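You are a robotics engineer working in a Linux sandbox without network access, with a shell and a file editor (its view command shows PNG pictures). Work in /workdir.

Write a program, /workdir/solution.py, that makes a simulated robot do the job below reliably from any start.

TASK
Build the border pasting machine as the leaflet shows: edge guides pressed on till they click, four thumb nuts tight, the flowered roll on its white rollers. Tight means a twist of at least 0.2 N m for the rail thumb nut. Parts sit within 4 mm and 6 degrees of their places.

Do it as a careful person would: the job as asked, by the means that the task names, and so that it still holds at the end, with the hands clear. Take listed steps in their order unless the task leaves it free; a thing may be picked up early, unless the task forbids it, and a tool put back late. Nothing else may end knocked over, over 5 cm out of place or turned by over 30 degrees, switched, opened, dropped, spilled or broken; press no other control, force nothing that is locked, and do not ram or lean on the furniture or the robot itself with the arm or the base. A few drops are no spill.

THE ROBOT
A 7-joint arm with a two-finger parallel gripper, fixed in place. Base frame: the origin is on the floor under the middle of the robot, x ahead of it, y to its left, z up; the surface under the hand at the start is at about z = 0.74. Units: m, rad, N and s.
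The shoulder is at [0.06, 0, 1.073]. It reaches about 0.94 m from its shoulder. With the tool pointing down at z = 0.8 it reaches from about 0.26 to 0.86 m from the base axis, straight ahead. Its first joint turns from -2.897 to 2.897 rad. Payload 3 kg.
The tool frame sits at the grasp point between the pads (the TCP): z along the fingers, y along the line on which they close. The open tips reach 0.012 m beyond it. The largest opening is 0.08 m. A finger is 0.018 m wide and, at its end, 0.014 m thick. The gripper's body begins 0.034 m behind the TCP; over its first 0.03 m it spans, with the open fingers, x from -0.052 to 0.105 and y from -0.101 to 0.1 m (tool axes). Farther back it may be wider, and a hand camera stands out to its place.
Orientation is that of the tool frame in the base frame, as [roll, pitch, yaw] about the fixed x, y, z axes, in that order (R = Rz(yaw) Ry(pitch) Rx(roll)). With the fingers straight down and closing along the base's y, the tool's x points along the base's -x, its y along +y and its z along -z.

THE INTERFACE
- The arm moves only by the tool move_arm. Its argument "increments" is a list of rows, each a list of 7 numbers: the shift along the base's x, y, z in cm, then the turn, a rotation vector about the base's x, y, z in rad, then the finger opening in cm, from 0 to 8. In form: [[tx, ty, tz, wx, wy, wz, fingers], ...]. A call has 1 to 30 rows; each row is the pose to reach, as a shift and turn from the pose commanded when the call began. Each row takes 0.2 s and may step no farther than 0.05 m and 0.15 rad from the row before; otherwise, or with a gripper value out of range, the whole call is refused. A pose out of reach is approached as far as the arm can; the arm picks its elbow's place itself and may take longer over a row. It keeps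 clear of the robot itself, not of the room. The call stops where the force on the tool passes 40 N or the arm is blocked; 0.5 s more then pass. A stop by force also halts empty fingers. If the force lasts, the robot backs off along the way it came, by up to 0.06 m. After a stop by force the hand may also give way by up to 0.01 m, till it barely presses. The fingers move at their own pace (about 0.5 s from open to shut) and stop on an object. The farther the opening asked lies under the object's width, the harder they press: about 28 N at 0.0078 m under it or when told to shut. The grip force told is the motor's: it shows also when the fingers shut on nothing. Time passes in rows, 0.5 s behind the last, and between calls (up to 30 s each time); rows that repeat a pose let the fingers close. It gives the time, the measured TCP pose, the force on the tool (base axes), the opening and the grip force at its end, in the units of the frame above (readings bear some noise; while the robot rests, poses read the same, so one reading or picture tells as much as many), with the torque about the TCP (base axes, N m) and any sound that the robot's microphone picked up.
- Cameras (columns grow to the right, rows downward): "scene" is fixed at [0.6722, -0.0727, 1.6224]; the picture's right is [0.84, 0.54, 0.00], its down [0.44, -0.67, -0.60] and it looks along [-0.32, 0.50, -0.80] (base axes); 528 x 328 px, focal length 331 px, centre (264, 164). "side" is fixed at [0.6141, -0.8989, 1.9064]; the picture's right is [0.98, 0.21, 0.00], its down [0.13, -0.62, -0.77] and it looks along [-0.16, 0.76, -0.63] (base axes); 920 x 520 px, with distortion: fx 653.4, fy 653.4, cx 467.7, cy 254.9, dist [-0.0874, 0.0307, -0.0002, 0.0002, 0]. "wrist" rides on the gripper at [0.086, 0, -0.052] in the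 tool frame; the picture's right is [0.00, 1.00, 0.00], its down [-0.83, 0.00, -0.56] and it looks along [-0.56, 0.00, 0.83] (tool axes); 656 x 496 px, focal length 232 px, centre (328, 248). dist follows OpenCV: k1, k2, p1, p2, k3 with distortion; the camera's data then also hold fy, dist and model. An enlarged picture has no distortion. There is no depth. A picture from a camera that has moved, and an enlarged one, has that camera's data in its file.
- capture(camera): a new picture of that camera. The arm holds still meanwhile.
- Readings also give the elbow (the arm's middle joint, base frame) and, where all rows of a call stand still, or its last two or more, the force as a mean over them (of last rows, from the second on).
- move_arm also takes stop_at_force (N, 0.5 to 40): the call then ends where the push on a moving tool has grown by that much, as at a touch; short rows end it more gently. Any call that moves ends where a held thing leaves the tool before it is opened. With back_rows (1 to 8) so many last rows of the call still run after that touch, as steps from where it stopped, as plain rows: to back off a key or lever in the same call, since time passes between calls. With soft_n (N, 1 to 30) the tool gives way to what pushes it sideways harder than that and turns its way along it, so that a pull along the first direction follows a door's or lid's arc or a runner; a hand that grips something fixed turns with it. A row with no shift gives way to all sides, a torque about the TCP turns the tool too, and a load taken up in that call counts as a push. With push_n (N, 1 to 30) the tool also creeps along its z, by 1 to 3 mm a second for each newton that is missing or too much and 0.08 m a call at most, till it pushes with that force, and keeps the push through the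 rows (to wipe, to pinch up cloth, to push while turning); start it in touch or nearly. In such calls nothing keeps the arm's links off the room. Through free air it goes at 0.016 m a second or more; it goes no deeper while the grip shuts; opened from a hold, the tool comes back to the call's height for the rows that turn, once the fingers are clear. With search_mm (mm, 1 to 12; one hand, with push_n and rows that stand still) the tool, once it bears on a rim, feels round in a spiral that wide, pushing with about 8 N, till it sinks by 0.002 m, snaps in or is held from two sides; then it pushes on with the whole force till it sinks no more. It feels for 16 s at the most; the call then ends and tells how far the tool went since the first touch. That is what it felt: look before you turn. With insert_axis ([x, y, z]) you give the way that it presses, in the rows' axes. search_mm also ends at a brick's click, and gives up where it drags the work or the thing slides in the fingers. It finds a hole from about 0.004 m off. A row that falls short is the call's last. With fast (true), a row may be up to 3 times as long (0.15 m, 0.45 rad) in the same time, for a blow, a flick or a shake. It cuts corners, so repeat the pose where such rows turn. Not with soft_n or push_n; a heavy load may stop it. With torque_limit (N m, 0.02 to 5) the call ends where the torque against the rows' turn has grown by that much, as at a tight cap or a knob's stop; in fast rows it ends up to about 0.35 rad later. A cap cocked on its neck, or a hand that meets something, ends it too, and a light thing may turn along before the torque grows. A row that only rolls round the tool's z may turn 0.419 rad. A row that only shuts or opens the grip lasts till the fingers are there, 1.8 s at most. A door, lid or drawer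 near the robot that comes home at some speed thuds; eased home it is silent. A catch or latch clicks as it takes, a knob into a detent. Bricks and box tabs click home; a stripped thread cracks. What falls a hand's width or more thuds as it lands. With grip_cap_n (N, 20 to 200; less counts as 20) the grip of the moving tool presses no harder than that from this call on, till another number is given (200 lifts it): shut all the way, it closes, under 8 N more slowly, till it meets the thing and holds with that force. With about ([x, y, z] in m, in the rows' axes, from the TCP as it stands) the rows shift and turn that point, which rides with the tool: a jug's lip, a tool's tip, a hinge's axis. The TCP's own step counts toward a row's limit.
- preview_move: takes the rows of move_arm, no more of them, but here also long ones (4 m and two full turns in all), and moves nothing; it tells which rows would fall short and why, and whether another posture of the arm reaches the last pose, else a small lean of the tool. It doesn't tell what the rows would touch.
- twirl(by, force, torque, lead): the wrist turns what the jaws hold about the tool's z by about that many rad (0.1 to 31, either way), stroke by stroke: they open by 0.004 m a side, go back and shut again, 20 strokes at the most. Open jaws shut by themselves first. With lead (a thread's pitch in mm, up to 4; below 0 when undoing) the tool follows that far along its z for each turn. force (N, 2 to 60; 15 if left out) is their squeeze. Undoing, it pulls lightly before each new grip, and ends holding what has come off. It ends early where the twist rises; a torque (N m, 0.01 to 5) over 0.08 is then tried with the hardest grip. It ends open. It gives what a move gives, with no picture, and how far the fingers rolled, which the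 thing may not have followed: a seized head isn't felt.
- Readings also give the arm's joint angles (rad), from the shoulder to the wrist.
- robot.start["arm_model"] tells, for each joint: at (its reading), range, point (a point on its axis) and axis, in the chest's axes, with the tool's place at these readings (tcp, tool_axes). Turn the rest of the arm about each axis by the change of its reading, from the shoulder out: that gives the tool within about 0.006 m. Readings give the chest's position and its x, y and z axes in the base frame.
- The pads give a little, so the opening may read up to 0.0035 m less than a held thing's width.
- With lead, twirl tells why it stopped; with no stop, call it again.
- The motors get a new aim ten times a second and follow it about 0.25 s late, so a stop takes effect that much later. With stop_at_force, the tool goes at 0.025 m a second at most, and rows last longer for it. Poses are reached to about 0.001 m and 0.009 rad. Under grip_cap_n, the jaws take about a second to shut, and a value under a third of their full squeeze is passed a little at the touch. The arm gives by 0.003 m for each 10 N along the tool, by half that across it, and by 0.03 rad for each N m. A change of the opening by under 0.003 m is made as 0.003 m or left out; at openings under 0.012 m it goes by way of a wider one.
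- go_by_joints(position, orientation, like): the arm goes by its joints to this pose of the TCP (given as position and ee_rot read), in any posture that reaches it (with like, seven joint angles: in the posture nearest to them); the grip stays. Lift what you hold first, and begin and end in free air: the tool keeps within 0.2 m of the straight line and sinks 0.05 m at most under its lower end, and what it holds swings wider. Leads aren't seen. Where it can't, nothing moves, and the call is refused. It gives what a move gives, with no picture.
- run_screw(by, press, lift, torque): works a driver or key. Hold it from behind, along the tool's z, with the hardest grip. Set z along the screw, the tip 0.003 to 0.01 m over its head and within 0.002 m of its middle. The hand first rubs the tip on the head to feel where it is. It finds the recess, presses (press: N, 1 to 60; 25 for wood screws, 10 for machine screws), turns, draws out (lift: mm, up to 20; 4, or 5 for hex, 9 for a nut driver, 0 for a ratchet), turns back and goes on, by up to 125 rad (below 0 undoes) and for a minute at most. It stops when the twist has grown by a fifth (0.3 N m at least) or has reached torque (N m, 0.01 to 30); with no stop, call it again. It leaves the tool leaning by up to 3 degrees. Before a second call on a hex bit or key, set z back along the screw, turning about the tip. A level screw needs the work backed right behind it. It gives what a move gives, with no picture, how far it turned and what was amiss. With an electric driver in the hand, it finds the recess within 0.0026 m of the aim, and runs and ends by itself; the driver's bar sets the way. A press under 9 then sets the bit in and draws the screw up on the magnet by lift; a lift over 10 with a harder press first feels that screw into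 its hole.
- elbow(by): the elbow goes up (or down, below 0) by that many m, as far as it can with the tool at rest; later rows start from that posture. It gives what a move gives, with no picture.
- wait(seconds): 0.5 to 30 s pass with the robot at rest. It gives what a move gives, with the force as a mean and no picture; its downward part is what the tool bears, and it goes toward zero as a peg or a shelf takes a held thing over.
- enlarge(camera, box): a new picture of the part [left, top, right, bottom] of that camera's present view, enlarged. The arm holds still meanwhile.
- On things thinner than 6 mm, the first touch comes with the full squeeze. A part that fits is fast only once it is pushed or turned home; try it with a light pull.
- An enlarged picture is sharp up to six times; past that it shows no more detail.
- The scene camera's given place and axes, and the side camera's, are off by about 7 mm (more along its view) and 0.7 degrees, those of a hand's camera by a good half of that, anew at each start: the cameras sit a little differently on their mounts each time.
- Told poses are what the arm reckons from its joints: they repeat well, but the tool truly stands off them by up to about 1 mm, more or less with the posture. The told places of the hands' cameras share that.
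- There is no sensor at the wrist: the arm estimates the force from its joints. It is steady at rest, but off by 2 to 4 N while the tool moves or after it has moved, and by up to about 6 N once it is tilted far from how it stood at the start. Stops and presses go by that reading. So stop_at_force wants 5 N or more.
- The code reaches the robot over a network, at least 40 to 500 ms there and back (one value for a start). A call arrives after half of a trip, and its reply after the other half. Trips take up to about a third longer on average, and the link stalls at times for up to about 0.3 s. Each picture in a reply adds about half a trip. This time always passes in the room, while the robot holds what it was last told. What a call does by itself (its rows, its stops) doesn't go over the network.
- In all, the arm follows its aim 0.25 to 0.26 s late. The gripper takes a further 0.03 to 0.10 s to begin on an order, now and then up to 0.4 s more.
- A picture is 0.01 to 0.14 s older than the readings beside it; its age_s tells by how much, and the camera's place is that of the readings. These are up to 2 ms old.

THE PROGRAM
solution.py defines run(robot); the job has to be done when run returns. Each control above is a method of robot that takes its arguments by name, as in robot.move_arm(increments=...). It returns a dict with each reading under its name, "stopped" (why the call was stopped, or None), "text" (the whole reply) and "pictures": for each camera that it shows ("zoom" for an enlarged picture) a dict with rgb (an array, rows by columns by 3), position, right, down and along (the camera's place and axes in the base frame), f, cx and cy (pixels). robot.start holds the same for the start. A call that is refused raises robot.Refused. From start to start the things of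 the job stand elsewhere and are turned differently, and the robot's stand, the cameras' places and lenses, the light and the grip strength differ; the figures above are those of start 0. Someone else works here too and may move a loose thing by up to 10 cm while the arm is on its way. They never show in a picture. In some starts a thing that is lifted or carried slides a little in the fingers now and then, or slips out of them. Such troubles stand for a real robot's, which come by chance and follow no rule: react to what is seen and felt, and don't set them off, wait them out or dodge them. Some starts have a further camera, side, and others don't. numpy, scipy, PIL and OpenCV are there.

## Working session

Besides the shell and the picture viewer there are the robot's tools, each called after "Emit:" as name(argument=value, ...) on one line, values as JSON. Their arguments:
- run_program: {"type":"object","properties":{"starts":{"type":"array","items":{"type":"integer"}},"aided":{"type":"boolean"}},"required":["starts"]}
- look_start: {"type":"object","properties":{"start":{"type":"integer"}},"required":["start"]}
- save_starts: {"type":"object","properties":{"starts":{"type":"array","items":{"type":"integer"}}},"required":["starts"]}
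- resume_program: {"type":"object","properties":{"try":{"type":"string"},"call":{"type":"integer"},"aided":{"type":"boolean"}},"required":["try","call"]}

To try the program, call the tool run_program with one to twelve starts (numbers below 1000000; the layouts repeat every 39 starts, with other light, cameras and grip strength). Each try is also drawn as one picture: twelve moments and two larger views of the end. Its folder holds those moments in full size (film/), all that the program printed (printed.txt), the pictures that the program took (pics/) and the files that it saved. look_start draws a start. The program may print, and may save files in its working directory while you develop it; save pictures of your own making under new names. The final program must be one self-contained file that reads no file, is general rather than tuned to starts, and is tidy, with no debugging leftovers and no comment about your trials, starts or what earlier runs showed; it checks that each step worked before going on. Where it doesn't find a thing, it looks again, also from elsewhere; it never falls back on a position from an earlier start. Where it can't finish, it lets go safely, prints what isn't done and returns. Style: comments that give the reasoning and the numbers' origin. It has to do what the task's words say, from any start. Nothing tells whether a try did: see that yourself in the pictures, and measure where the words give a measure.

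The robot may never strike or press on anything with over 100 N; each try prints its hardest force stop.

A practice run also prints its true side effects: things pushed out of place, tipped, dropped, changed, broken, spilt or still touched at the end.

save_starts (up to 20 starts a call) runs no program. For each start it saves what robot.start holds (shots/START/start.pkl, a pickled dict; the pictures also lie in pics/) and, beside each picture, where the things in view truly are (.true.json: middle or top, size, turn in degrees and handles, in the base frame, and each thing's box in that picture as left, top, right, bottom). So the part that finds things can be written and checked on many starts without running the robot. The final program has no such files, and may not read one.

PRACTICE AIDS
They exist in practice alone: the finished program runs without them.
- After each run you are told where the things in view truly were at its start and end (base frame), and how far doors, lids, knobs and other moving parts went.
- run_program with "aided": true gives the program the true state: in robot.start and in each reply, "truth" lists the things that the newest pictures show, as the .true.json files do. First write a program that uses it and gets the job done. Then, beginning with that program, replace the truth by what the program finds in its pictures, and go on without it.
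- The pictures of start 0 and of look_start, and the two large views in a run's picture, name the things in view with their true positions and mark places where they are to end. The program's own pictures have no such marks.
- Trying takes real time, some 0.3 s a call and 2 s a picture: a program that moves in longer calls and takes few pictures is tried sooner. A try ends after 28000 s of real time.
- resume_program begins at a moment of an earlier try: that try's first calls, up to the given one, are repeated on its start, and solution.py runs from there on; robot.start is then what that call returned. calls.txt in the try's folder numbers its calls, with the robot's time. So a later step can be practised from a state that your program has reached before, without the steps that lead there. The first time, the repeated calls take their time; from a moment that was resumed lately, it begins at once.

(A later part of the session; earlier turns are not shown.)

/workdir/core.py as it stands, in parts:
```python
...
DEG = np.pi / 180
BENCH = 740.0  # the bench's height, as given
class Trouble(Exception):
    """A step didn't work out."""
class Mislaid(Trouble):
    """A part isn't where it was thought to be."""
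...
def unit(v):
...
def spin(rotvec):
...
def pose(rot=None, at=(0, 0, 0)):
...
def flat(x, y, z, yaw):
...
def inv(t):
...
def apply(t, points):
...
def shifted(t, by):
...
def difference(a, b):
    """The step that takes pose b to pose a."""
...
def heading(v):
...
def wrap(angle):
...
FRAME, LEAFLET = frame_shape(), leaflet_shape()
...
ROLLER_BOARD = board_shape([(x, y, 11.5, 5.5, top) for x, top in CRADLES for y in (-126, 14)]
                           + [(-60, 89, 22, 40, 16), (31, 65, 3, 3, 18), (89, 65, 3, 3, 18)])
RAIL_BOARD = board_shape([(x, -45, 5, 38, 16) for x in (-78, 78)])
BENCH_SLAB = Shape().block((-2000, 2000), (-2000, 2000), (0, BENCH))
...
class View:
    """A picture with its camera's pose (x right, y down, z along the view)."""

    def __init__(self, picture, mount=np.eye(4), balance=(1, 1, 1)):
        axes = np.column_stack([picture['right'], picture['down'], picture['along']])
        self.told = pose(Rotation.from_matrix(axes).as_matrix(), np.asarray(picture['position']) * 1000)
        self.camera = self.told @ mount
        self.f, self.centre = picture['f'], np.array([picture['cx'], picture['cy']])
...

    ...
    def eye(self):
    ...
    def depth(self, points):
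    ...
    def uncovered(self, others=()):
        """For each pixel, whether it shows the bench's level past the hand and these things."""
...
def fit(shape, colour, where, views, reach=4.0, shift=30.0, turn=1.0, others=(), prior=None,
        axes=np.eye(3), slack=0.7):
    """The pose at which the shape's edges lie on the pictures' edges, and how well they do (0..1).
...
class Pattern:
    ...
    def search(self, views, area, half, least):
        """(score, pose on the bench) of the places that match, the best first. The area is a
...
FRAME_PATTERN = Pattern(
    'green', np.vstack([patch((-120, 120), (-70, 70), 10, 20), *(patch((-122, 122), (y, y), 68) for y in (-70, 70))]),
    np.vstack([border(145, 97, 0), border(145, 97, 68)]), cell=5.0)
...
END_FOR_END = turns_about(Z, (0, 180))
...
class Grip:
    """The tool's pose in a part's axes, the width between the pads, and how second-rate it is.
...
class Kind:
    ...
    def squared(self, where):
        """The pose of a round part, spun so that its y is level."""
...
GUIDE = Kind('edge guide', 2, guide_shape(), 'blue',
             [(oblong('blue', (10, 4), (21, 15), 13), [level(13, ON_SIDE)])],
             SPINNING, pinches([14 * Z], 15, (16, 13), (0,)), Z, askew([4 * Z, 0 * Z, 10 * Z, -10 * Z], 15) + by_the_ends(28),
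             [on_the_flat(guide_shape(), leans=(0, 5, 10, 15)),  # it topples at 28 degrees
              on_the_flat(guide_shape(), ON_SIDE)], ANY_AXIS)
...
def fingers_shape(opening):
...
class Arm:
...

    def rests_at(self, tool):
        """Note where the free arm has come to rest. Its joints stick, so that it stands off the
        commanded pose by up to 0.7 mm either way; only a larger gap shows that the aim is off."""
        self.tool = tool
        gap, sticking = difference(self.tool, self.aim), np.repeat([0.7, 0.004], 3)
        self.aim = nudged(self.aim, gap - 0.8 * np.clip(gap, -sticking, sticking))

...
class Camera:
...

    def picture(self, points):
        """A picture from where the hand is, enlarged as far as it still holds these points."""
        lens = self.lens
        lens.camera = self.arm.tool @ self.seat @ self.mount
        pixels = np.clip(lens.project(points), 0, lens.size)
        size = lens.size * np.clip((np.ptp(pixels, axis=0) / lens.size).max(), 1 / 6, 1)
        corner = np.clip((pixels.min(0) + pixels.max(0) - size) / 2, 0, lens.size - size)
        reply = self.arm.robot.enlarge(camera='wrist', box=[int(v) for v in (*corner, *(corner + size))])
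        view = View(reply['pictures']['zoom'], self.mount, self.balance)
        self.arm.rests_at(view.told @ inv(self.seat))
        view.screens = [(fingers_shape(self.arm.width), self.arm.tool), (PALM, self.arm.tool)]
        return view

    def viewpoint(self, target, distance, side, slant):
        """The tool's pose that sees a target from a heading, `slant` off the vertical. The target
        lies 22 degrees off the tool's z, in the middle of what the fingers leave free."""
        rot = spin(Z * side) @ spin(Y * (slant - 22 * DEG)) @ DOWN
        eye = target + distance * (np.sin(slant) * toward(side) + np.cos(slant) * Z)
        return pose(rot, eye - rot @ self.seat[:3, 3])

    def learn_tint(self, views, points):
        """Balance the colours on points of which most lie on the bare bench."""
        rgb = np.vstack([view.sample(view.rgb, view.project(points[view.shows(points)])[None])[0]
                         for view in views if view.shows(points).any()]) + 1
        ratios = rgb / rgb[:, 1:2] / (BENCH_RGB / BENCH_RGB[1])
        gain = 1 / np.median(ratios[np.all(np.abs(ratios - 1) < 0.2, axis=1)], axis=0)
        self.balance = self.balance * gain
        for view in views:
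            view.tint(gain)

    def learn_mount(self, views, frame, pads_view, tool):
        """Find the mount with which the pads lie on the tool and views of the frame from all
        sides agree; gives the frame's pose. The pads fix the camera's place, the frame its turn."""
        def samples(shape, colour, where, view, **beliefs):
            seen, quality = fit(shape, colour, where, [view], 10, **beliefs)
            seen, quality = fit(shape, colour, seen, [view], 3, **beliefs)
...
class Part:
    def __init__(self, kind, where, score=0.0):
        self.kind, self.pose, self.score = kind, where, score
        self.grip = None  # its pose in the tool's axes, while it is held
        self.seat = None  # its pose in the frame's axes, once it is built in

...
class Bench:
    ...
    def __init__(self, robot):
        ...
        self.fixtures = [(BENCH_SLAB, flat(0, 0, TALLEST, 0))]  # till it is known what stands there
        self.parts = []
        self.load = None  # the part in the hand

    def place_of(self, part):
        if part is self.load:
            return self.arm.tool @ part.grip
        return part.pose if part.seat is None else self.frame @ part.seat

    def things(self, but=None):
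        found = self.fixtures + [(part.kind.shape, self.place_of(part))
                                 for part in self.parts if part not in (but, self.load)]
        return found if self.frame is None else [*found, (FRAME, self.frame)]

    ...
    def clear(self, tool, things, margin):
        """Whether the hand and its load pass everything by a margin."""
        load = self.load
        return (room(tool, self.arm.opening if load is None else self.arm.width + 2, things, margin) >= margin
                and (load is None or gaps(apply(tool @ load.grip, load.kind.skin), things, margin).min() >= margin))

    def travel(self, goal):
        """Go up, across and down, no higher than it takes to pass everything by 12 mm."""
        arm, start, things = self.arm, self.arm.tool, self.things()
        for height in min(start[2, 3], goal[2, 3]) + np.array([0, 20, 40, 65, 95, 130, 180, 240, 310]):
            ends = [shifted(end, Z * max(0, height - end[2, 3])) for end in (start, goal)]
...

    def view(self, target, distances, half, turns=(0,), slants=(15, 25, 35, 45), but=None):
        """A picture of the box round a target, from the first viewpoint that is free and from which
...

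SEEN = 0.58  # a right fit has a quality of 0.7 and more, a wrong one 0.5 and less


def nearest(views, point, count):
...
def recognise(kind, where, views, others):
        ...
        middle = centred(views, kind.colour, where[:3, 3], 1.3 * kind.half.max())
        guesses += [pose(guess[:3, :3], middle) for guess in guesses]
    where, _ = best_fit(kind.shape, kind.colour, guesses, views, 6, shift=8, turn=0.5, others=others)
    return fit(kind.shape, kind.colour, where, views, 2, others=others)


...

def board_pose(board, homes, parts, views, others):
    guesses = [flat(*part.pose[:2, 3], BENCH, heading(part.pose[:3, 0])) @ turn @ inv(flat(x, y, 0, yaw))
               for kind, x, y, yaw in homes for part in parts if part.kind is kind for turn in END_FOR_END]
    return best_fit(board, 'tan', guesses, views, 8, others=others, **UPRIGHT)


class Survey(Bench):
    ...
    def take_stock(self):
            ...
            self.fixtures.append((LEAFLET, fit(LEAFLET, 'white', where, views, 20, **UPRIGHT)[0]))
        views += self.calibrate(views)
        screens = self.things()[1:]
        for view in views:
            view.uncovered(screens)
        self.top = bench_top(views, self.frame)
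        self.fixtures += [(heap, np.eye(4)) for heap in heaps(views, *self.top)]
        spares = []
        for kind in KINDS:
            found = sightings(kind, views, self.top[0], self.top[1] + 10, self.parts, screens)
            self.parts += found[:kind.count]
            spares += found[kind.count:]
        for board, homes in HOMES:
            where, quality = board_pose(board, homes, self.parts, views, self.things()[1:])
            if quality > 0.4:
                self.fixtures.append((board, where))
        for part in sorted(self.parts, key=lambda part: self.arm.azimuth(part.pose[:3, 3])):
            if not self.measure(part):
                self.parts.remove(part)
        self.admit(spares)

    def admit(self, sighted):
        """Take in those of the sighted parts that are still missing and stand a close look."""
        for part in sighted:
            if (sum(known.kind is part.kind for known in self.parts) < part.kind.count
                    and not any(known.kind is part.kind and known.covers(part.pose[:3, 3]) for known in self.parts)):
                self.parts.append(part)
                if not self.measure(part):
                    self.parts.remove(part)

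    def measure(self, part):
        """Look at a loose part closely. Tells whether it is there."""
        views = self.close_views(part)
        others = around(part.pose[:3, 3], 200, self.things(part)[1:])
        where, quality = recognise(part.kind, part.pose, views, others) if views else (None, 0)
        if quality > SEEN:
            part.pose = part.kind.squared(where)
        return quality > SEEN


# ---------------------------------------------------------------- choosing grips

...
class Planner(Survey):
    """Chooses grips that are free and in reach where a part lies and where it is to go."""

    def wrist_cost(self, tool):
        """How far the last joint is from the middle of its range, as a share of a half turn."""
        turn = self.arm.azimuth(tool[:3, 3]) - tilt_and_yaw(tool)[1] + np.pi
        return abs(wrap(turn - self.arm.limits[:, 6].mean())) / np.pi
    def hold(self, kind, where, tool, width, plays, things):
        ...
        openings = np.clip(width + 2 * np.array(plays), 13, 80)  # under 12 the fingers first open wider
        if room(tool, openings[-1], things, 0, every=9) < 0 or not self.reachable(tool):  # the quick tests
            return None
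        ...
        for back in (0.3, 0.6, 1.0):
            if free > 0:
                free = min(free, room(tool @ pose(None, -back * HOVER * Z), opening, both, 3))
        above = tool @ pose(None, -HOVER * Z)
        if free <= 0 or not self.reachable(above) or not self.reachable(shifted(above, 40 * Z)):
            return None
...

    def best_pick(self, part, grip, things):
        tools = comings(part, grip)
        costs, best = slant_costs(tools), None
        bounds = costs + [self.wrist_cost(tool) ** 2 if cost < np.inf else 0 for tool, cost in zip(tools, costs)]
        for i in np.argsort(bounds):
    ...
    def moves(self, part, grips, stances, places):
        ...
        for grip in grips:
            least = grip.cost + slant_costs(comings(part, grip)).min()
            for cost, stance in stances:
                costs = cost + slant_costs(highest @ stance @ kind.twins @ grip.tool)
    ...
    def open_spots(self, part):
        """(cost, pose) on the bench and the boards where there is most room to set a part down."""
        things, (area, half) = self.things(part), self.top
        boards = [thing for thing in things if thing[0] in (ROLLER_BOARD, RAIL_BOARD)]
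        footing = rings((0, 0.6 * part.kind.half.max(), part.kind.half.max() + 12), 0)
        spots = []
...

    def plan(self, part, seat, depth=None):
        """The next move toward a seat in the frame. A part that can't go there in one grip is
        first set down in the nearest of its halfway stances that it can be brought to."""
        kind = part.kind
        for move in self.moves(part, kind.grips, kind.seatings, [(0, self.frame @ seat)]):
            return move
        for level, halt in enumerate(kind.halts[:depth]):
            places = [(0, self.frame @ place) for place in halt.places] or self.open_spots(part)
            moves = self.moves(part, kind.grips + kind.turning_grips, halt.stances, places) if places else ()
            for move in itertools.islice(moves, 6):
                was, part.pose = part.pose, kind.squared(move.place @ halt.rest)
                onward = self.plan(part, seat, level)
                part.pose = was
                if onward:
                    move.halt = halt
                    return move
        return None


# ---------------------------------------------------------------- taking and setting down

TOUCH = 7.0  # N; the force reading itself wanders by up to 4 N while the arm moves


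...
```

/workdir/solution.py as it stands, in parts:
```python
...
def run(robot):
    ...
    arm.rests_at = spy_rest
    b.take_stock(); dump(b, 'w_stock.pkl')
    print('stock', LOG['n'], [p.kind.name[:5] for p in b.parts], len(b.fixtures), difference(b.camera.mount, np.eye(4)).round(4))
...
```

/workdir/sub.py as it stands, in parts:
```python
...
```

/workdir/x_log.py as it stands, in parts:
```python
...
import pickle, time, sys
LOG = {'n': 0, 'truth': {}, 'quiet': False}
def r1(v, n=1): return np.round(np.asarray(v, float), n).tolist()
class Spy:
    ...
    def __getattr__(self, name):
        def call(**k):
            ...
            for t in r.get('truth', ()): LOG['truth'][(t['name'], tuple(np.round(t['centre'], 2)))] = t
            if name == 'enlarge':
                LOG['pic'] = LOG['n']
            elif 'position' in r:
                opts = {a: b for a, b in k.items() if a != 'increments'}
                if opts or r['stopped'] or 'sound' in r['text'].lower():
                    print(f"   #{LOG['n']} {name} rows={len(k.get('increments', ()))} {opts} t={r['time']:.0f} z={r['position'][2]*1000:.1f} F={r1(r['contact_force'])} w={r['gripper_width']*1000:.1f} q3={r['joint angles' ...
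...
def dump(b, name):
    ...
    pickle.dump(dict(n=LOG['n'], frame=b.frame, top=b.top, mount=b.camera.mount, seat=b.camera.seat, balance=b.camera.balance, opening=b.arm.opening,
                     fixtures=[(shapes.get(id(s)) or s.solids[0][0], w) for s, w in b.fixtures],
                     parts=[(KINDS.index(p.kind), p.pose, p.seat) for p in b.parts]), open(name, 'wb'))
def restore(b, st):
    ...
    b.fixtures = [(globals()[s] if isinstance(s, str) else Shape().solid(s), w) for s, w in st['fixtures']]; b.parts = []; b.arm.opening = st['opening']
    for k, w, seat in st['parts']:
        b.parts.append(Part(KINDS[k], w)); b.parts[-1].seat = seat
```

```bash
cd /workdir
python - <<'E'
from sub import sub
sub('30','''    def rests_at(self, tool):
        """Note where the free arm has come to rest. Its joints stick, so that it stands off the
        commanded pose by up to 0.7 mm either way; only a larger gap shows that the aim is off."""
        self.tool = tool
''','''    def rest(self):
        """Let the free arm come to rest. Its joints stick, so that it stands off the commanded
        pose by up to 0.7 mm either way; only a larger gap shows that the aim is off."""
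        self.note(self.robot.wait(seconds=0.5))
''')
sub('35','''        lens = self.lens
        lens.camera =''','''        lens = self.lens
        self.arm.rest()
        lens.camera =''')
sub('35','''        self.arm.rests_at(view.told @ inv(self.seat))
''','''        # The place told with a picture drifts against the arm's readings as the hand turns.
        view.told, view.camera = self.arm.tool @ self.seat, lens.camera
''')
sub('35',"View(reply['pictures']['zoom'], self.mount, self.balance)","View(reply['pictures']['zoom'], self.balance)")
sub('20','def __init__(self, picture, mount=np.eye(4), balance=(1, 1, 1)):','def __init__(self, picture, balance=(1, 1, 1)):')
sub('20','self.camera = self.told @ mount','self.camera = self.told')

sub('40','''        self.parts = []
        self.load''','''        self.boards, self.parts = {}, []
        self.load''')
sub('40','''        found = self.fixtures + [(part.kind.shape, self.place_of(part))
                                 for part in self.parts if part not in (but, self.load)]
''','''        found = [*self.fixtures, *self.boards.items(),
                 *((part.kind.shape, self.place_of(part)) for part in self.parts if part not in (but, self.load))]
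''')
sub('40','''        arm, start, things = self.arm, self.arm.tool, self.things()
''','''        arm, things = self.arm, self.things()
        if abs(arm.joints[2]) > 1:  # many turns of the wrist let the elbow sink to one side
            arm.note(arm.robot.elbow(by=0.3))
        start = arm.aim
''')
s=open('src/40_bench.py').read(); a=s.index('    def view(self')
s=s[:a]+'''    def picture(self, points):
        view = self.camera.picture(points)
        if self.load:
            view.screens.append((self.load.kind.shape, self.place_of(self.load)))
        return view

    def view(self, target, distances, half, turns=(0,), slants=(15, 25, 35, 45), but=None):
        """A picture of the box round a target, from the first viewpoint that is free and from which
        nothing `but` one part hides it. Turns and slants are in degrees; the turns count from the
        side that faces the robot."""
        facing = self.arm.azimuth(target) + np.pi
        for distance, turn, slant in itertools.product(distances, turns, slants):
            tool = self.camera.viewpoint(target, distance, facing + turn * DEG, slant * DEG)
            if (self.clear(tool, self.things(), 15) and self.reachable(tool)
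                    and (but is None or self.in_sight(tool, target, self.things(but)))):
                self.travel(tool)
                return self.picture(corners_round(target, half, facing))
        return None

    def overview(self, x, y):
        return self.view(np.array([x, y, BENCH]), [430], (230, 290, 0))

    def close_views(self, part, margin=10):
        """Pictures of a part from two sides, the nearer side first. A long part is seen from
        either side of its length, since its edges tell nothing of its height otherwise."""
        where, size = self.place_of(part), np.linalg.norm(part.kind.half)
        middle, length = where[:3, 3], 0
        if size > 30:
            length = wrap(2 * (heading(where[:3, 0]) - self.arm.azimuth(middle))) / 2 / DEG
        sides = sorted(length + np.array([(-40, -75, -110, -140, -10), (40, 75, 110, 140, 10)]),
                       key=lambda turns: abs(turns[0] * DEG + self.arm.joints[6]))
        distances, half = np.array([140, 190, 270]) + size, (size + margin, size + margin, 0)
        views = [self.view(middle, distances, half, turns, (35, 22, 45, 8), part) for turns in sides]
        return [view for view in views if view]
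'''
open('src/40_bench.py','w').write(s)

sub('45','''        guesses += [pose(guess[:3, :3], middle) for guess in guesses]
''','''        guesses += [pose(guess[:3, :3], middle) for guess in guesses]
    else:  # far pictures tell a height least well
        guesses += [shifted(guess, up * Z) for guess in guesses for up in (-7, 7)]
''')
sub('45','''def board_pose(board, homes, parts, views, others):
    guesses = [flat(*part.pose[:2, 3], BENCH, heading(part.pose[:3, 0])) @ turn @ inv(flat(x, y, 0, yaw))
               for kind, x, y, yaw in homes for part in parts if part.kind is kind for turn in END_FOR_END]
    return best_fit(board, 'tan', guesses, views, 8, others=others, **UPRIGHT)
''','''def board_guesses(homes, parts):
    return [flat(*part.pose[:2, 3], BENCH, heading(part.pose[:3, 0])) @ turn @ inv(flat(x, y, 0, yaw))
            for kind, x, y, yaw in homes for part in parts if part.kind is kind for turn in END_FOR_END]
''')
s=open('src/45_stock.py').read(); a=s.index('        views += self.calibrate(views)')
s=s[:a]+'''        views += self.calibrate(views)
        for view in views:
            view.uncovered(self.things()[1:])
        self.top = bench_top(views, self.frame)
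        self.list_parts(views)

    def look_round(self, aside=0.0):
        """Find the frame and all loose things anew."""
        views = self.overviews(self.frame[:3, 3], aside)
        self.follow_frame(views)
        screens = [thing for thing in self.things() if thing[0] in (LEAFLET, FRAME)]
        for view in views:
            view.uncovered(screens)
        self.list_parts(views)

    def follow_frame(self, views):
        """Find the frame where it may have been moved to; it isn't turned end for end by that."""
        places = [where for _, where in FRAME_PATTERN.search(views, self.frame, (140, 140), 0)[:2]]
        guesses = [where @ turn for where in places for turn in END_FOR_END
                   if (where @ turn)[:3, 0] @ self.frame[:3, 0] > 0]
        found = [fit(FRAME, 'green', guess, nearest(views, guess[:3, 3], 3), 14, **UPRIGHT)[0] for guess in guesses]
        where, quality = best_fit(FRAME, 'green', [self.frame, *found], nearest(views, self.frame[:3, 3], 4), 5, **UPRIGHT)
        if quality > FRAME_SEEN:
            self.frame = where

    def missing(self, kind):
        return kind.count - sum(part.kind is kind for part in self.parts)

    def list_parts(self, views):
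        self.parts = [part for part in self.parts if part.seat is not None]
        self.fixtures = [thing for thing in self.fixtures if thing[0] in (BENCH_SLAB, LEAFLET)]
        screens, spares = [*self.fixtures[1:], (FRAME, self.frame)], []
        self.fixtures += [(heap, np.eye(4)) for heap in heaps(views, *self.top)]
        for kind in filter(self.missing, KINDS):
            loose = [part for part in self.parts if part.seat is None]
            found, wanted = sightings(kind, views, self.top[0], self.top[1] + 10, loose, screens), self.missing(kind)
            self.parts += found[:wanted]
            spares += found[wanted:]
        loose = [part for part in self.parts if part.seat is None]
        for board, homes in HOMES:
            guesses = board_guesses(homes, loose) + [self.boards[known] for known in self.boards if known is board]
            others = [thing for thing in self.things()[1:] if thing[0] not in self.boards]
            where, quality = best_fit(board, 'tan', guesses, views, 8, others=others, **UPRIGHT)
            if quality > 0.4:
                self.boards[board] = where
        for part in sorted(loose, key=lambda part: self.arm.azimuth(part.pose[:3, 3])):
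            self.confirm(part)
        self.admit(spares)

    def admit(self, sighted):
        """Take in those of the sighted parts that are still missing and stand a close look."""
        for part in sighted:
            if self.missing(part.kind) and not self.doubles(part, part.pose):
                self.parts.append(part)
                self.confirm(part)

    def doubles(self, part, where):
        """Whether another part of the same kind is known to lie there."""
        return any(other is not part and other.kind is part.kind
                   and np.linalg.norm(self.place_of(other)[:3, 3] - where[:3, 3]) < 9 for other in self.parts)

    def confirm(self, part):
        """Measure a loose part from close by, or strike it off where it isn't there."""
        kind, views = part.kind, self.close_views(part)
        others = around(part.pose[:3, 3], 200, self.things(part)[1:])
        where, quality = recognise(kind, part.pose, views, others) if views else (part.pose, 0)
        solid = [thing for thing in self.fixtures if thing[0] in (BENCH_SLAB, LEAFLET)]
        if quality > SEEN and gaps(apply(where, kind.skin), solid).min() > -3 and not self.doubles(part, where):
            part.pose = kind.squared(where)
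        else:
            self.parts.remove(part)
'''
s=s.replace('''a wrong one 0.5 and less
''','''a wrong one 0.5 and less
FRAME_SEEN = 0.45  # the frame's edges are green on green, and parts hide many of them
''')
open('src/45_stock.py','w').write(s)

sub('50','''        things, (area, half) = self.things(part), self.top
        boards = [thing for thing in things if thing[0] in (ROLLER_BOARD, RAIL_BOARD)]
''','''        things, boards, (area, half) = self.things(part), self.boards.items(), self.top
''')
sub('50','''    def best_pick(self, part, grip, things):
''','''    def best_pick(self, part, grip, things):
        if grip is part.held:
            return Hold(0, self.arm.tool, self.arm.opening)
''')
sub('50','''            least = grip.cost + slant_costs(comings(part, grip)).min()
''','''            least = 0 if grip is part.held else grip.cost + slant_costs(comings(part, grip)).min()
''')
s=open('src/50_plan.py').read(); a=s.index('    def plan(self')
s=s[:a]+'''    def plan(self, part, seat, depth=None):
        """The next move toward a seat in the frame. A part that can't go there in one grip is
        first set down in the nearest of its halfway stances that it can be brought to."""
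        kind, held = part.kind, part.held
        for move in self.moves(part, [held] if held else kind.grips, kind.seatings, [(0, self.frame @ seat)]):
            return move
        for level, halt in enumerate(kind.halts[:depth]):
            for move in itertools.islice(self.halting(part, halt), 6):
                was, part.pose, part.held = part.pose, kind.squared(move.place @ halt.rest), None
                onward = self.plan(part, seat, level)
                part.pose, part.held = was, held
                if onward:
                    return move
        return None

    def halting(self, part, halt):
        """Moves that bring a part to a halt."""
        places = [(0, self.frame @ place) for place in halt.places] or self.open_spots(part)
        grips = [part.held] if part.held else part.kind.grips + part.kind.turning_grips
        for move in self.moves(part, grips, halt.stances, places) if places else ():
            move.halt = halt
            yield move
'''
open('src/50_plan.py','w').write(s)
sub('40','''        self.grip = None  # its pose in the tool's axes, while it is held
''','''        self.held = None  # the grip that the hand has on it
''')
sub('40','return self.arm.tool @ part.grip','return self.arm.tool @ inv(part.held.tool)')
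sub('40','''        load = self.load
        return (room(tool, self.arm.opening if load is None else self.arm.width + 2, things, margin) >= margin
                and (load is None or gaps(apply(tool @ load.grip, load.kind.skin), things, margin).min() >= margin))
''','''        load = self.load
        if load and gaps(apply(tool @ inv(load.held.tool), load.kind.skin), things, margin).min() < margin:
            return False
        return room(tool, self.arm.width + 2 if load else self.arm.opening, things, margin) >= margin
''')
E
cat > src/60_handle.py <<'E'


# ---------------------------------------------------------------- taking and setting down

TOUCH = 7.0  # N; the force reading itself wanders by up to 4 N while the arm moves
SLIDES = [pose(spin(Y * turn * DEG), (x, 0, z))  # ways in which a thing can slide between flat pads
          for x, z, turn in [*itertools.product((0, -6, 6), (0, -5, 5, 10), (0,)),
                             *itertools.product((0,), (0, 6), (-6, 6, -14, 14, -25, 25))]]


def box_round(shape, where, margin):
    low, high = shape.bounds[:, 0].min(0), shape.bounds[:, 1].max(0)
    return apply(where, corners_round((low + high) / 2, (high - low) / 2 + margin))


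class Hands(Planner):
    """Carries out moves. What it is about to touch, it first measures with the hand turned as it
    will be at the touch: the arm's own errors are then the same in both, and cancel."""

    def come_over(self, above, check):
        """Go to the pose that `above` gives, by way of one that has the camera over the fingers'
        aim, and `check` at each. The two pictures' rays meet at 35 degrees, which tells the depth."""
        views = []
        for aside, back in [(65, 35), (65, 70), (60, 110), (30, 60)]:
            over = above() @ pose(None, (-aside, 0, -back))
            if self.clear(over, self.things(), 13) and self.reachable(over):
                self.travel(over)
                check(views)
                break
        self.travel(above())
        check(views)

    def check_part(self, part, views):
        """Add a picture of a loose part to the views, and measure it in them."""
        kind = part.kind
        views.append(self.picture(box_round(kind.shape, part.pose, 9)))
        others = around(part.pose[:3, 3], 200, self.things(part)[1:])
        where, quality = fit(kind.shape, kind.colour, part.pose, views, 5, shift=2, turn=0.03, others=others, slack=0.15)
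        if quality < SEEN:
            raise Mislaid(part, 'is not where it was')
        part.pose = where

    def check_frame(self, views):
        """Add a picture of the frame to the views, and measure it in them."""
        views.append(self.picture(box_round(FRAME, self.frame, 6)))
        if not self.fit_frame(views):
            self.follow_frame([view for view in [self.overview(*self.frame[:2, 3])] if view])
            raise Trouble('the frame is not where it was')

    def fit_frame(self, views, slack=0.15):
        others = [(part.kind.shape, self.place_of(part)) for part in self.parts if part is not self.load]
        where, quality = fit(FRAME, 'green', self.frame, views, 6, shift=3, turn=(0.002, 0.002, 0.02),
                             others=around(self.frame[:3, 3], 250, others), slack=slack)
        if quality > FRAME_SEEN:
            self.frame = where
        return quality > FRAME_SEEN

    def check_grip(self):
        """Measure how the load sits in the hand, where it may have slid."""
        part = self.load
        kind, was = part.kind, inv(part.held.tool)
        view = self.camera.picture(box_round(kind.shape, self.place_of(part), 14))
        tool = self.arm.tool
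        if not self.holding():
            raise Mislaid(part, 'has slipped out of the fingers')
        beliefs = {'shift': (2, 0.3, 2), 'turn': (0.02, 0.05, 0.02), 'axes': tool[:3, :3], 'slack': 0.01}
        found = [fit(kind.shape, kind.colour, tool @ slide @ was, [view], 4, **beliefs) for slide in SLIDES]
        where, quality = max(found, key=lambda one: one[1] + 0.03 * (one is found[0]))
        if quality < SEEN:
            raise Mislaid(part, 'is not seen in the hand')
        part.held.tool = inv(where) @ tool

    def holding(self):
        """Whether the fingers are as far apart as their load is wide. The pads give by up to 3.5,
        and on nothing they shut to 0."""
        width = self.load.held.width
        return max(1.2, width - 4.5) < self.arm.width < width + 2.5

    def feel_to(self, tool, stride=1.5, touch=TOUCH):
        """Go straight to a pose so slowly that a touch stops the arm within 2 mm, despite its lag.
        Gives how far it stopped short."""
        way = unit(tool[:3, 3] - self.arm.aim[:3, 3])
        self.arm.follow([tool, tool], stride=stride, stop_at_force=touch)
        return (tool[:3, 3] - self.arm.tool[:3, 3]) @ way

    def fetch(self, part, move):
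        arm = self.arm
        on_part = inv(part.pose) @ move.pick.tool
        arm.opening = move.pick.opening
        self.come_over(lambda: part.pose @ on_part @ pose(None, -HOVER * Z), lambda views: self.check_part(part, views))
        tool = part.pose @ on_part
        if room(tool, arm.opening, self.things(part), 0) < -1.5 - self.daring:
            raise Trouble(f'the {part.kind.name} lies otherwise than was planned for')
        arm.follow([tool @ pose(None, (2 - HOVER) * Z)] * 2)
        short = self.feel_to(tool, 2)
        if arm.stopped:
            if short > 2.5:
                raise Mislaid(part, 'could not be reached by the fingers')
            arm.follow([shifted(arm.tool, 0.6 * Z)] * 2)  # so that the tips don't drag as they close
        part.held, self.load = Grip(move.grip.tool @ inv(tool) @ arm.tool, move.grip.width, 0), part
        arm.set_opening(move.grip.width - 9)  # the full squeeze comes at 7.8 under the width
        if not self.holding():
            self.let_go(move.pick.opening)
            raise Mislaid(part, 'did not come between the fingers')
        self.lift()
        self.check_grip()

    def lift(self):
        """Raise the load straight up till it is clear of everything."""
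        things = self.things()
        rises = (shifted(self.arm.aim, rise * Z) for rise in range(15, 120, 5))
        above = next((tool for tool in rises if self.clear(tool, things, 6)), None)
        if above is None or not self.arm.follow([above, above], stride=8):
            raise Mislaid(self.load, 'could not be lifted')

    def workable(self, goal, move):
        """Whether the hand, as it now holds its load, can set it down at a goal."""
        tool = goal @ self.load.held.tool
        return room(tool, move.put.opening, self.things(), 0) > -1 - self.daring and self.reachable(tool)

    def bring_over(self, part, move):
        """Carry the load to just over its place. Gives the pose that it is to take there."""
        arm, things = self.arm, self.things()
        goal = move.place @ move.stance
        rise = next(rise for rise in range(10, 200, 2) if gaps(apply(goal, part.kind.skin) + rise * Z, things, 8).min() >= 8)
        if move.halt is None or move.halt.places:
            in_frame = inv(self.frame) @ goal
            self.come_over(lambda: shifted(self.frame @ in_frame @ part.held.tool, rise * Z), self.check_frame)
            goal = self.frame @ in_frame
        else:
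            self.travel(shifted(goal @ part.held.tool, rise * Z))
        self.check_grip()
        if self.workable(goal, move):
            arm.follow([shifted(goal @ part.held.tool, (rise - 2) * Z)] * 2)
        return goal

    def let_go(self, opening):
        part = self.load
        part.pose, part.held, self.load = self.place_of(part), None, None
        self.arm.set_opening(opening)

    def back_off(self):
        self.arm.follow([self.arm.aim @ pose(None, -HOVER * Z)] * 2, stride=8)
E
python - <<'E'
from sub import sub
sub('50','''and where it is to go."""

''','''and where it is to go."""

    daring = 0.0  # by how much the hand may cut into the room that it keeps as a rule

''')
sub('50','things, 0, every=9) < 0 or','things, 0, every=9) < -self.daring or')
sub('50','''            if free > 0:
''','''            if free > -self.daring:
''')
sub('50','if free <= 0 or not','if free <= -self.daring or not')
sub('x_log.py',"fixtures=[(shapes","boards=[(shapes[id(s)], w) for s, w in b.boards.items()], fixtures=[(shapes")
sub('x_log.py',"    for k, w, seat in st['parts']:","    b.boards = {globals()[s]: w for s, w in st['boards']}\n    for k, w, seat in st['parts']:")
sub('x_log.py',"elif 'position' in r:","elif 'position' in r and name != 'wait':")
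sub('x_log.py',"""            if name == 'enlarge':
                LOG['pic'] = LOG['n']
""","""            if name == 'enlarge':
                LOG['pic'] = LOG['n']; LOG['tools'][LOG['n']] = LOG['last']; pickle.dump(LOG['tools'], open('tools.pkl', 'wb'))
            if 'position' in r: LOG['last'] = (r['position'], r['ee_rot'], r['gripper_width'])
            if name == 'enlarge': pass
""")
sub('x_log.py',"'quiet': False}","'quiet': False, 'tools': {}}")
E
cat > runview.py <<'E'
from core import *
import core,dev,time,glob,pickle
from PIL import Image
from tools_montage import montage
from t_truth import truth
exec(open('dbg.py').read())
class Run:
    """Pictures of a run by the number in its printed log."""
    def __init__(s,d,state='w_stock.pkl'):
        d=d if '/' in d else 'runs/'+d
        s.d=d; s.st=pickle.load(open(state if '/' in state else d+'/'+state,'rb')); s.tools=pickle.load(open(d+'/tools.pkl','rb'))
        files=sorted(glob.glob(d+'/pics/*_zoom.png'),key=lambda f:int(f.split('/')[-1].split('_')[0]))
        s.files=dict(zip(s.tools,files[len(files)-len(s.tools):]))
    def __call__(s,n):
        st=s.st; v=View(dev.load(s.files[n]),st['balance']); p,r,w=s.tools[n]
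        v.tool=pose(Rotation.from_euler('xyz',r).as_matrix(),np.array(p)*1000); v.told=v.tool@st['seat']; v.camera=v.told@st['mount']
        v.screens=[(fingers_shape(w*1000),v.tool),(PALM,v.tool)]; return v
    def raw(s,n): return np.array(Image.open(s.files[n]).convert('RGB'))
    def parts(s,kind): return [w for k,w,_ in s.st['parts'] if KINDS[k] is kind]
def show(ims,out='v/m.png',cols=3,size=None,labels=None):
    montage([Image.fromarray(i) for i in ims],out,cols,size,labels)
if __name__=='__main__':
    import sys
    R=Run(sys.argv[1]); ns=[int(a) for a in sys.argv[2:]]; show([R.raw(n) for n in ns],cols=min(4,len(ns)),size=(492,372),labels=ns)
E
cat > x_try.py <<'E'
def step(b, kind, seat, i):
    for _ in range(4):
        part = [p for p in b.parts if p.kind is kind and p.seat is None][0]
        m = b.plan(part, seat)
        print(kind.name, 'g%.1f' % m.grip.cost, desc(m.pick), desc(m.put), 'halt' if m.halt else 'seat', 'call', LOG['n'])
        b.fetch(part, m); print('   width', b.arm.width)
        goal = b.bring_over(part, m)
        if kind in (GUIDE, NUT) and not m.halt:
            dump(b, 'w_over.pkl'); pickle.dump((goal, part.held.tool, b.parts.index(part), b.arm.aim), open('over.pkl', 'wb')); print('over at', LOG['n']); return False
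        print('   short', b.feel_to(goal @ part.held.tool))
        b.let_go(m.put.opening); b.back_off()
        if m.halt:
            part.pose = kind.squared(m.place @ m.halt.rest); b.confirm(part); continue
        part.seat = seat
        views = b.close_views(part, 60); b.fit_frame(views, 0.7)
        w, q = fit(kind.shape, kind.colour, b.frame @ seat, views, 4, shift=2, turn=0.03, others=b.things(part)[1:], axes=b.frame[:3, :3])
        dump(b, f'w_{i}.pkl'); print('done at', LOG['n'])
        return True
def run(robot):
    LOG['draw'] = True
    b = Hands(Spy(robot)); b.take_stock(); dump(b, 'w_stock.pkl')
    print('stock', LOG['n'], [p.kind.name[:5] for p in b.parts], len(b.fixtures), difference(b.camera.mount, np.eye(4)).round(4))
    for p in b.parts: print(p.kind.name, r1(p.pose[:3, 3]), r1(p.pose[2, :3], 2))
    for i, (kind, seat) in enumerate(STEPS):
        if not step(b, kind, seat, i): break
E
python build.py x_log.py x_try.py && python -c "import solution" && python -m pyflakes core.py 2>&1 | head
```

```text
python3.13: No module named pyflakes
```

Emit:
run_program(starts=[0])

```text
start 0: the program ran to its end; ended at 694 s after 368 calls; force stops 0; side effects: pm guide0 is still touched; picture: runs/014_start0/film.png
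truly, at the start (base frame, m): pasting machine frame middle [0.293, 0.471, 0.789], turned -155.0 degrees; ribbed paste roller middle [0.001, 0.736, 0.776], turned -48.0 degrees; press roller middle [0.039, 0.692, 0.764], turned -48.0 degrees; idler roller middle [0.071, 0.657, 0.762], turned -48.0 degrees; idler roller middle [0.102, 0.622, 0.762], turned -48.0 degrees; wiper bar middle [0.134, 0.586, 0.764], turned -48.0 degrees; flowered border roll middle [0.134, 0.804, 0.773], turned -48.0 degrees; paste trough middle [0.628, 0.282, 0.76], turned 103.0 degrees; keeper rail middle [0.462, 0.23, 0.76], turned -42.0 degrees; keeper rail middle [0.491, 0.262, 0.76], turned -42.0 degrees; edge guide middle [0.25, 0.658, 0.755], turned 175.0 degrees; edge guide middle [0.143, 0.546, 0.751], turned 0.0 degrees; rail thumb nut middle [0.551, 0.42, 0.755], turned 40.0 degrees; rail thumb nut middle [0.407, 0.213, 0.755], turned -42.0 degrees; rail thumb nut middle [0.449, 0.156, 0.755], turned 101.0 degrees; rail thumb nut middle [0.509, 0.107, 0.755], turned 117.0 degrees
truly, at the end (base frame, m): pasting machine frame middle [0.293, 0.471, 0.789], turned -155.0 degrees; ribbed paste roller middle [0.247, 0.451, 0.783], turned -155.0 degrees; press roller middle [0.272, 0.461, 0.803], turned -155.0 degrees; idler roller middle [0.334, 0.491, 0.79], turned -155.0 degrees; idler roller middle [0.372, 0.508, 0.79], turned 25.0 degrees; wiper bar middle [0.224, 0.439, 0.798], turned 25.0 degrees; flowered border roll middle [0.135, 0.803, 0.773], turned -48.0 degrees; paste trough middle [0.245, 0.45, 0.763], turned -155.0 degrees; keeper rail middle [0.462, 0.23, 0.76], turned -42.0 degrees; keeper rail middle [0.491, 0.262, 0.76], turned -42.0 degrees; edge guide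 middle [0.285, 0.526, 0.835], turned 122.0 degrees; rail thumb nut middle [0.551, 0.42, 0.755], turned 40.0 degrees; rail thumb nut middle [0.407, 0.213, 0.755], turned -42.0 degrees; rail thumb nut middle [0.449, 0.156, 0.755], turned 101.0 degrees; rail thumb nut middle [0.509, 0.107, 0.755], turned 117.0 degrees; parts board middle [0.107, 0.698, 0.76], turned -48.0 degrees
rip blue pic359 n=1 q=0.31 d=[-0.4, 0.1, -1.3] r=[0.9, 2.6, -0.1]
   fit check_grip blue pic359 n=1 q=0.37 d=[3.1, 0.0, -2.4] r=[-0.6, 0.1, -0.1]
   fit check_grip blue pic359 n=1 q=0.25 d=[-1.5, -0.0, 0.1] r=[-0.4, -1.7, 0.1]
   fit check_grip blue pic359 n=1 q=0.37 d=[7.2, -0.1, -1.9] r=[-0.4, 1.4, -0.1]
   fit check_grip blue pic359 n=1 q=0.49 d=[-5.7, -0.0, -0.5] r=[-0.0, 4.0, -0.0]
   width 13.899999999999999
   fit fit_frame green pic362 n=1 q=0.84 d=[-0.4, -0.2, -0.4] r=[0.1, 0.1, -0.0]
   fit fit_frame green pic365 n=2 q=0.85 d=[0.2, 0.3, -0.1] r=[0.1, 0.0, 0.0]
   fit check_grip blue pic367 n=1 q=0.81 d=[0.2, 0.0, -0.1] r=[-0.1, 0.1, 0.0]
   fit check_grip blue pic367 n=1 q=0.79 d=[0.2, 0.0, 4.9] r=[-0.1, 0.1, 0.0]
   fit check_grip blue pic367 n=1 q=0.80 d=[0.2, 0.0, -5.1] r=[-0.0, 0.1, 0.0]
   fit check_grip blue pic367 n=1 q=0.41 d=[1.8, 0.0, 2.6] r=[-0.3, -0.5, 0.0]
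   fit check_grip blue pic367 n=1 q=0.80 d=[6.2, 0.0, -0.1] r=[-0.1, 0.1, 0.0]
   fit check_grip blue pic367 n=1 q=0.49 d=[-1.6, -0.1, -0.1] r=[-0.4, -7.8, -0.0]
   fit check_grip blue pic367 n=1 q=0.80 d=[6.1, 0.0, -5.1] r=[-0.0, 0.1, 0.0]
   fit check_grip blue pic367 n=1 q=0.42 d=[1.4, 0.1, -4.6] r=[0.8, -4.3, -0.1]
   fit check_grip blue pic367 n=1 q=0.79 d=[-5.8, 0.0, -0.2] r=[-0.1, 0.0, 0.0]
   fit check_grip blue pic367 n=1 q=0.81 d=[-5.7, 0.0, 4.8] r=[-0.1, 0.0, 0.0]
   fit check_grip blue pic367 n=1 q=0.42 d=[-2.3, -0.0, 5.4] r=[-0.2, -2.8, 0.0]
   fit check_grip blue pic367 n=1 q=0.45 d=[-4.4, 0.0, 2.0] r=[0.0, -10.0, 0.0]
   fit check_grip blue pic367 n=1 q=0.80 d=[1.2, 0.0, -0.2] r=[-0.1, 6.0, 0.0]
   fit check_grip blue pic367 n=1 q=0.80 d=[-0.8, 0.0, 0.1] r=[-0.1, -5.9, 0.0]
   fit check_grip blue pic367 n=1 q=0.81 d=[2.6, 0.0, -0.2] r=[-0.0, 14.0, 0.0]
   fit check_grip blue pic367 n=1 q=0.46 d=[-4.2, 0.1, 4.8] r=[0.4, 5.2, -0.2]
   fit check_grip blue pic367 n=1 q=0.80 d=[4.4, 0.0, 0.2] r=[-0.1, 24.9, 0.0]
   fit check_grip blue pic367 n=1 q=0.48 d=[-5.4, 0.0, 5.7] r=[0.2, -2.9, -0.1]
   fit check_grip blue pic367 n=1 q=0.48 d=[1.7, 0.1, -5.5] r=[0.1, -3.0, 0.0]
   fit check_grip blue pic367 n=1 q=0.80 d=[-0.9, 0.0, -5.9] r=[-0.0, -5.8, 0.0]
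   fit check_grip blue pic367 n=1 q=0.28 d=[0.9, -0.0, -2.3] r=[0.2, -1.4, 0.0]
   fit check_grip blue pic367 n=1 q=0.52 d=[-4.5, 0.1, -0.5] r=[0.1, 8.5, -0.1]
   fit check_grip blue pic367 n=1 q=0.28 d=[3.7, 0.0, -2.1] r=[0.7, 4.7, 0.2]
   fit check_grip blue pic367 n=1 q=0.51 d=[-5.9, 0.0, 0.2] r=[0.2, -1.6, -0.1]
over at 368
```

```bash
cd /workdir && grep -v "check_grip\|fit recognise" runs/014_start0/printed.txt | cut -c1-170 | sed 's/stopped=stopped in/STOP/' | grep -v "stopped=None" | tail -n +17; rm runs/014_start0/fit*check_grip.jpg
```

```text
trough g0.7 [0.1 x0 y0 o15] [0.0 x0 y0 o13] seat call 135
   fit check_part white pic139 n=1 q=0.94 d=[-0.4, 0.6, -0.2] r=[0.0, -0.1, -0.1]
   fit check_part white pic142 n=2 q=0.95 d=[-0.0, -0.2, -0.2] r=[-0.0, -0.0, 0.0]
   width 2.6
   fit fit_frame green pic151 n=1 q=0.81 d=[-0.3, -0.4, -0.1] r=[0.0, 0.1, 0.0]
   fit fit_frame green pic154 n=2 q=0.81 d=[0.2, -0.0, 0.1] r=[0.0, -0.0, 0.0]
   short 1.24114354202527
   fit fit_frame green pic167 n=2 q=0.84 d=[-0.0, 0.0, -0.2] r=[-0.0, 0.0, -0.0]
   fit step white pic167 n=2 q=0.88 d=[-0.3, -0.5, 1.3] r=[-0.0, -0.0, -0.2]
done at 167
paste roller g0.0 [0.2 x0 y0 o55] [0.0 x0 y0 o51] seat call 167
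   fit check_part red pic171 n=1 q=0.93 d=[0.9, 0.2, 0.1] r=[-0.1, 0.1, 0.0]
   fit check_part red pic174 n=2 q=0.94 d=[-0.2, -0.1, -0.0] r=[0.0, -0.0, 0.0]
   width 43.0
   fit fit_frame green pic183 n=1 q=0.83 d=[0.3, 0.3, -0.1] r=[0.1, 0.0, 0.1]
   fit fit_frame green pic186 n=2 q=0.84 d=[-0.0, -0.2, 0.1] r=[-0.0, -0.0, -0.0]
   #190 move_arm rows=30 {'stop_at_force': 7.0} t=386 z=783.5 F=[-1.6, -1.9, 1.9] w=43.0 q3=0.06 STOP row 30: the force on the tool changed by as much as wa
   short 0.6869093869346443
   fit fit_frame green pic198 n=2 q=0.84 d=[-0.1, 0.3, -0.0] r=[-0.0, -0.0, -0.1]
   fit step red pic198 n=2 q=0.83 d=[0.0, -0.9, 0.0] r=[-0.1, 0.0, 0.2]
done at 198
wiper g1.0 [1.2 x10 y0 o15] [0.0 x0 y0 o13] seat call 198
   fit check_part yellow pic201 n=1 q=0.95 d=[0.5, 0.4, -0.3] r=[-0.2, 0.3, -0.0]
   fit check_part yellow pic204 n=2 q=0.93 d=[-0.2, -0.4, -0.7] r=[0.8, -0.8, 0.2]
   width 3.1
   fit fit_frame green pic213 n=1 q=0.86 d=[-0.1, -0.1, -0.2] r=[0.1, 0.1, 0.1]
   fit fit_frame green pic216 n=2 q=0.84 d=[0.1, -0.2, 0.2] r=[-0.1, -0.0, -0.0]
   short -0.2823827343196399
   fit fit_frame green pic228 n=2 q=0.83 d=[-0.1, 0.2, -0.1] r=[-0.0, 0.0, 0.0]
   fit step yellow pic228 n=2 q=0.92 d=[-0.3, -0.4, -0.1] r=[0.1, -0.2, -0.1]
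done at 228
press roller g0.0 [0.2 x0 y0 o32] [0.2 x-20 y0 o28] seat call 228
   fit check_part black pic232 n=1 q=0.92 d=[0.5, -0.9, -0.1] r=[-0.1, 0.2, 0.0]
   fit check_part black pic235 n=2 q=0.90 d=[1.0, 0.9, 0.1] r=[-0.6, 0.7, -0.0]
   width 19.0
   fit fit_frame green pic244 n=1 q=0.85 d=[-0.1, 0.1, -0.2] r=[0.0, 0.1, -0.0]
   fit fit_frame green pic247 n=2 q=0.83 d=[0.0, -0.2, 0.2] r=[-0.1, 0.0, 0.0]
   short -0.13281460235248232
   fit fit_frame green pic259 n=2 q=0.85 d=[0.1, 0.2, 0.1] r=[0.0, -0.2, -0.0]
   fit step black pic259 n=2 q=0.71 d=[-0.3, 0.0, -0.4] r=[-0.1, -0.0, -0.0]
done at 259
white roller g1.0 [0.2 x0 y0 o28] [0.0 x-25 y0 o24] seat call 259
   fit check_part white pic263 n=1 q=0.93 d=[1.2, -0.3, 0.4] r=[-0.0, 0.0, 0.0]
   fit check_part white pic266 n=2 q=0.94 d=[-0.1, 0.1, -0.2] r=[-0.1, 0.1, -0.0]
   width 15.100000000000001
   fit fit_frame green pic275 n=1 q=0.79 d=[-0.0, -0.2, 0.4] r=[-0.0, 0.0, -0.1]
   fit fit_frame green pic278 n=2 q=0.80 d=[0.1, 0.1, -0.1] r=[-0.0, 0.0, 0.1]
   short 0.771877721012288
   fit fit_frame green pic290 n=2 q=0.85 d=[-0.1, 0.3, -0.2] r=[0.1, -0.1, -0.0]
   fit step white pic290 n=2 q=0.89 d=[-0.3, -0.9, -0.3] r=[0.1, -0.0, 0.0]
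done at 290
white roller g0.0 [0.2 x0 y0 o28] [0.0 x0 y0 o24] seat call 290
   fit check_part white pic293 n=1 q=0.93 d=[0.7, -0.4, -0.0] r=[-0.2, 0.2, 0.1]
   fit check_part white pic296 n=2 q=0.95 d=[-0.3, -0.2, -0.1] r=[0.2, -0.3, -0.0]
   width 14.9
   fit fit_frame green pic305 n=1 q=0.84 d=[-0.1, -0.2, 0.1] r=[0.0, 0.0, -0.0]
   fit fit_frame green pic308 n=2 q=0.84 d=[0.0, -0.1, -0.1] r=[-0.0, 0.0, 0.0]
   short 0.5817263037749854
   fit fit_frame green pic320 n=2 q=0.85 d=[0.2, 0.2, 0.1] r=[-0.0, -0.1, 0.0]
   fit step white pic320 n=2 q=0.88 d=[0.0, -0.1, 0.5] r=[0.1, -0.0, -0.0]
done at 320
edge guide g2.0 [3.0 x0 y-21 o23] [0.0 x0 y55 o23] halt call 320
   fit check_part blue pic324 n=1 q=0.90 d=[0.6, -0.1, 0.1] r=[0.1, 0.8, 0.3]
   fit check_part blue pic327 n=2 q=0.93 d=[0.0, -0.0, 0.0] r=[-0.0, -0.0, -0.1]
   width 13.700000000000001
   short 0.3916621097503139
edge guide g0.0 [0.0 x0 y0 o27] [0.9 x0 y0 o23] seat call 347
   fit check_part blue pic350 n=1 q=0.87 d=[-0.9, 1.2, -0.9] r=[5.2, 4.3, -0.0]
   fit check_part blue pic353 n=2 q=0.76 d=[0.4, -0.3, 0.9] r=[-0.0, -0.5, -0.1]
   width 13.899999999999999
   fit fit_frame green pic362 n=1 q=0.84 d=[-0.4, -0.2, -0.4] r=[0.1, 0.1, -0.0]
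   fit fit_frame green pic365 n=2 q=0.85 d=[0.2, 0.3, -0.1] r=[0.1, 0.0, 0.0]
over at 368
```

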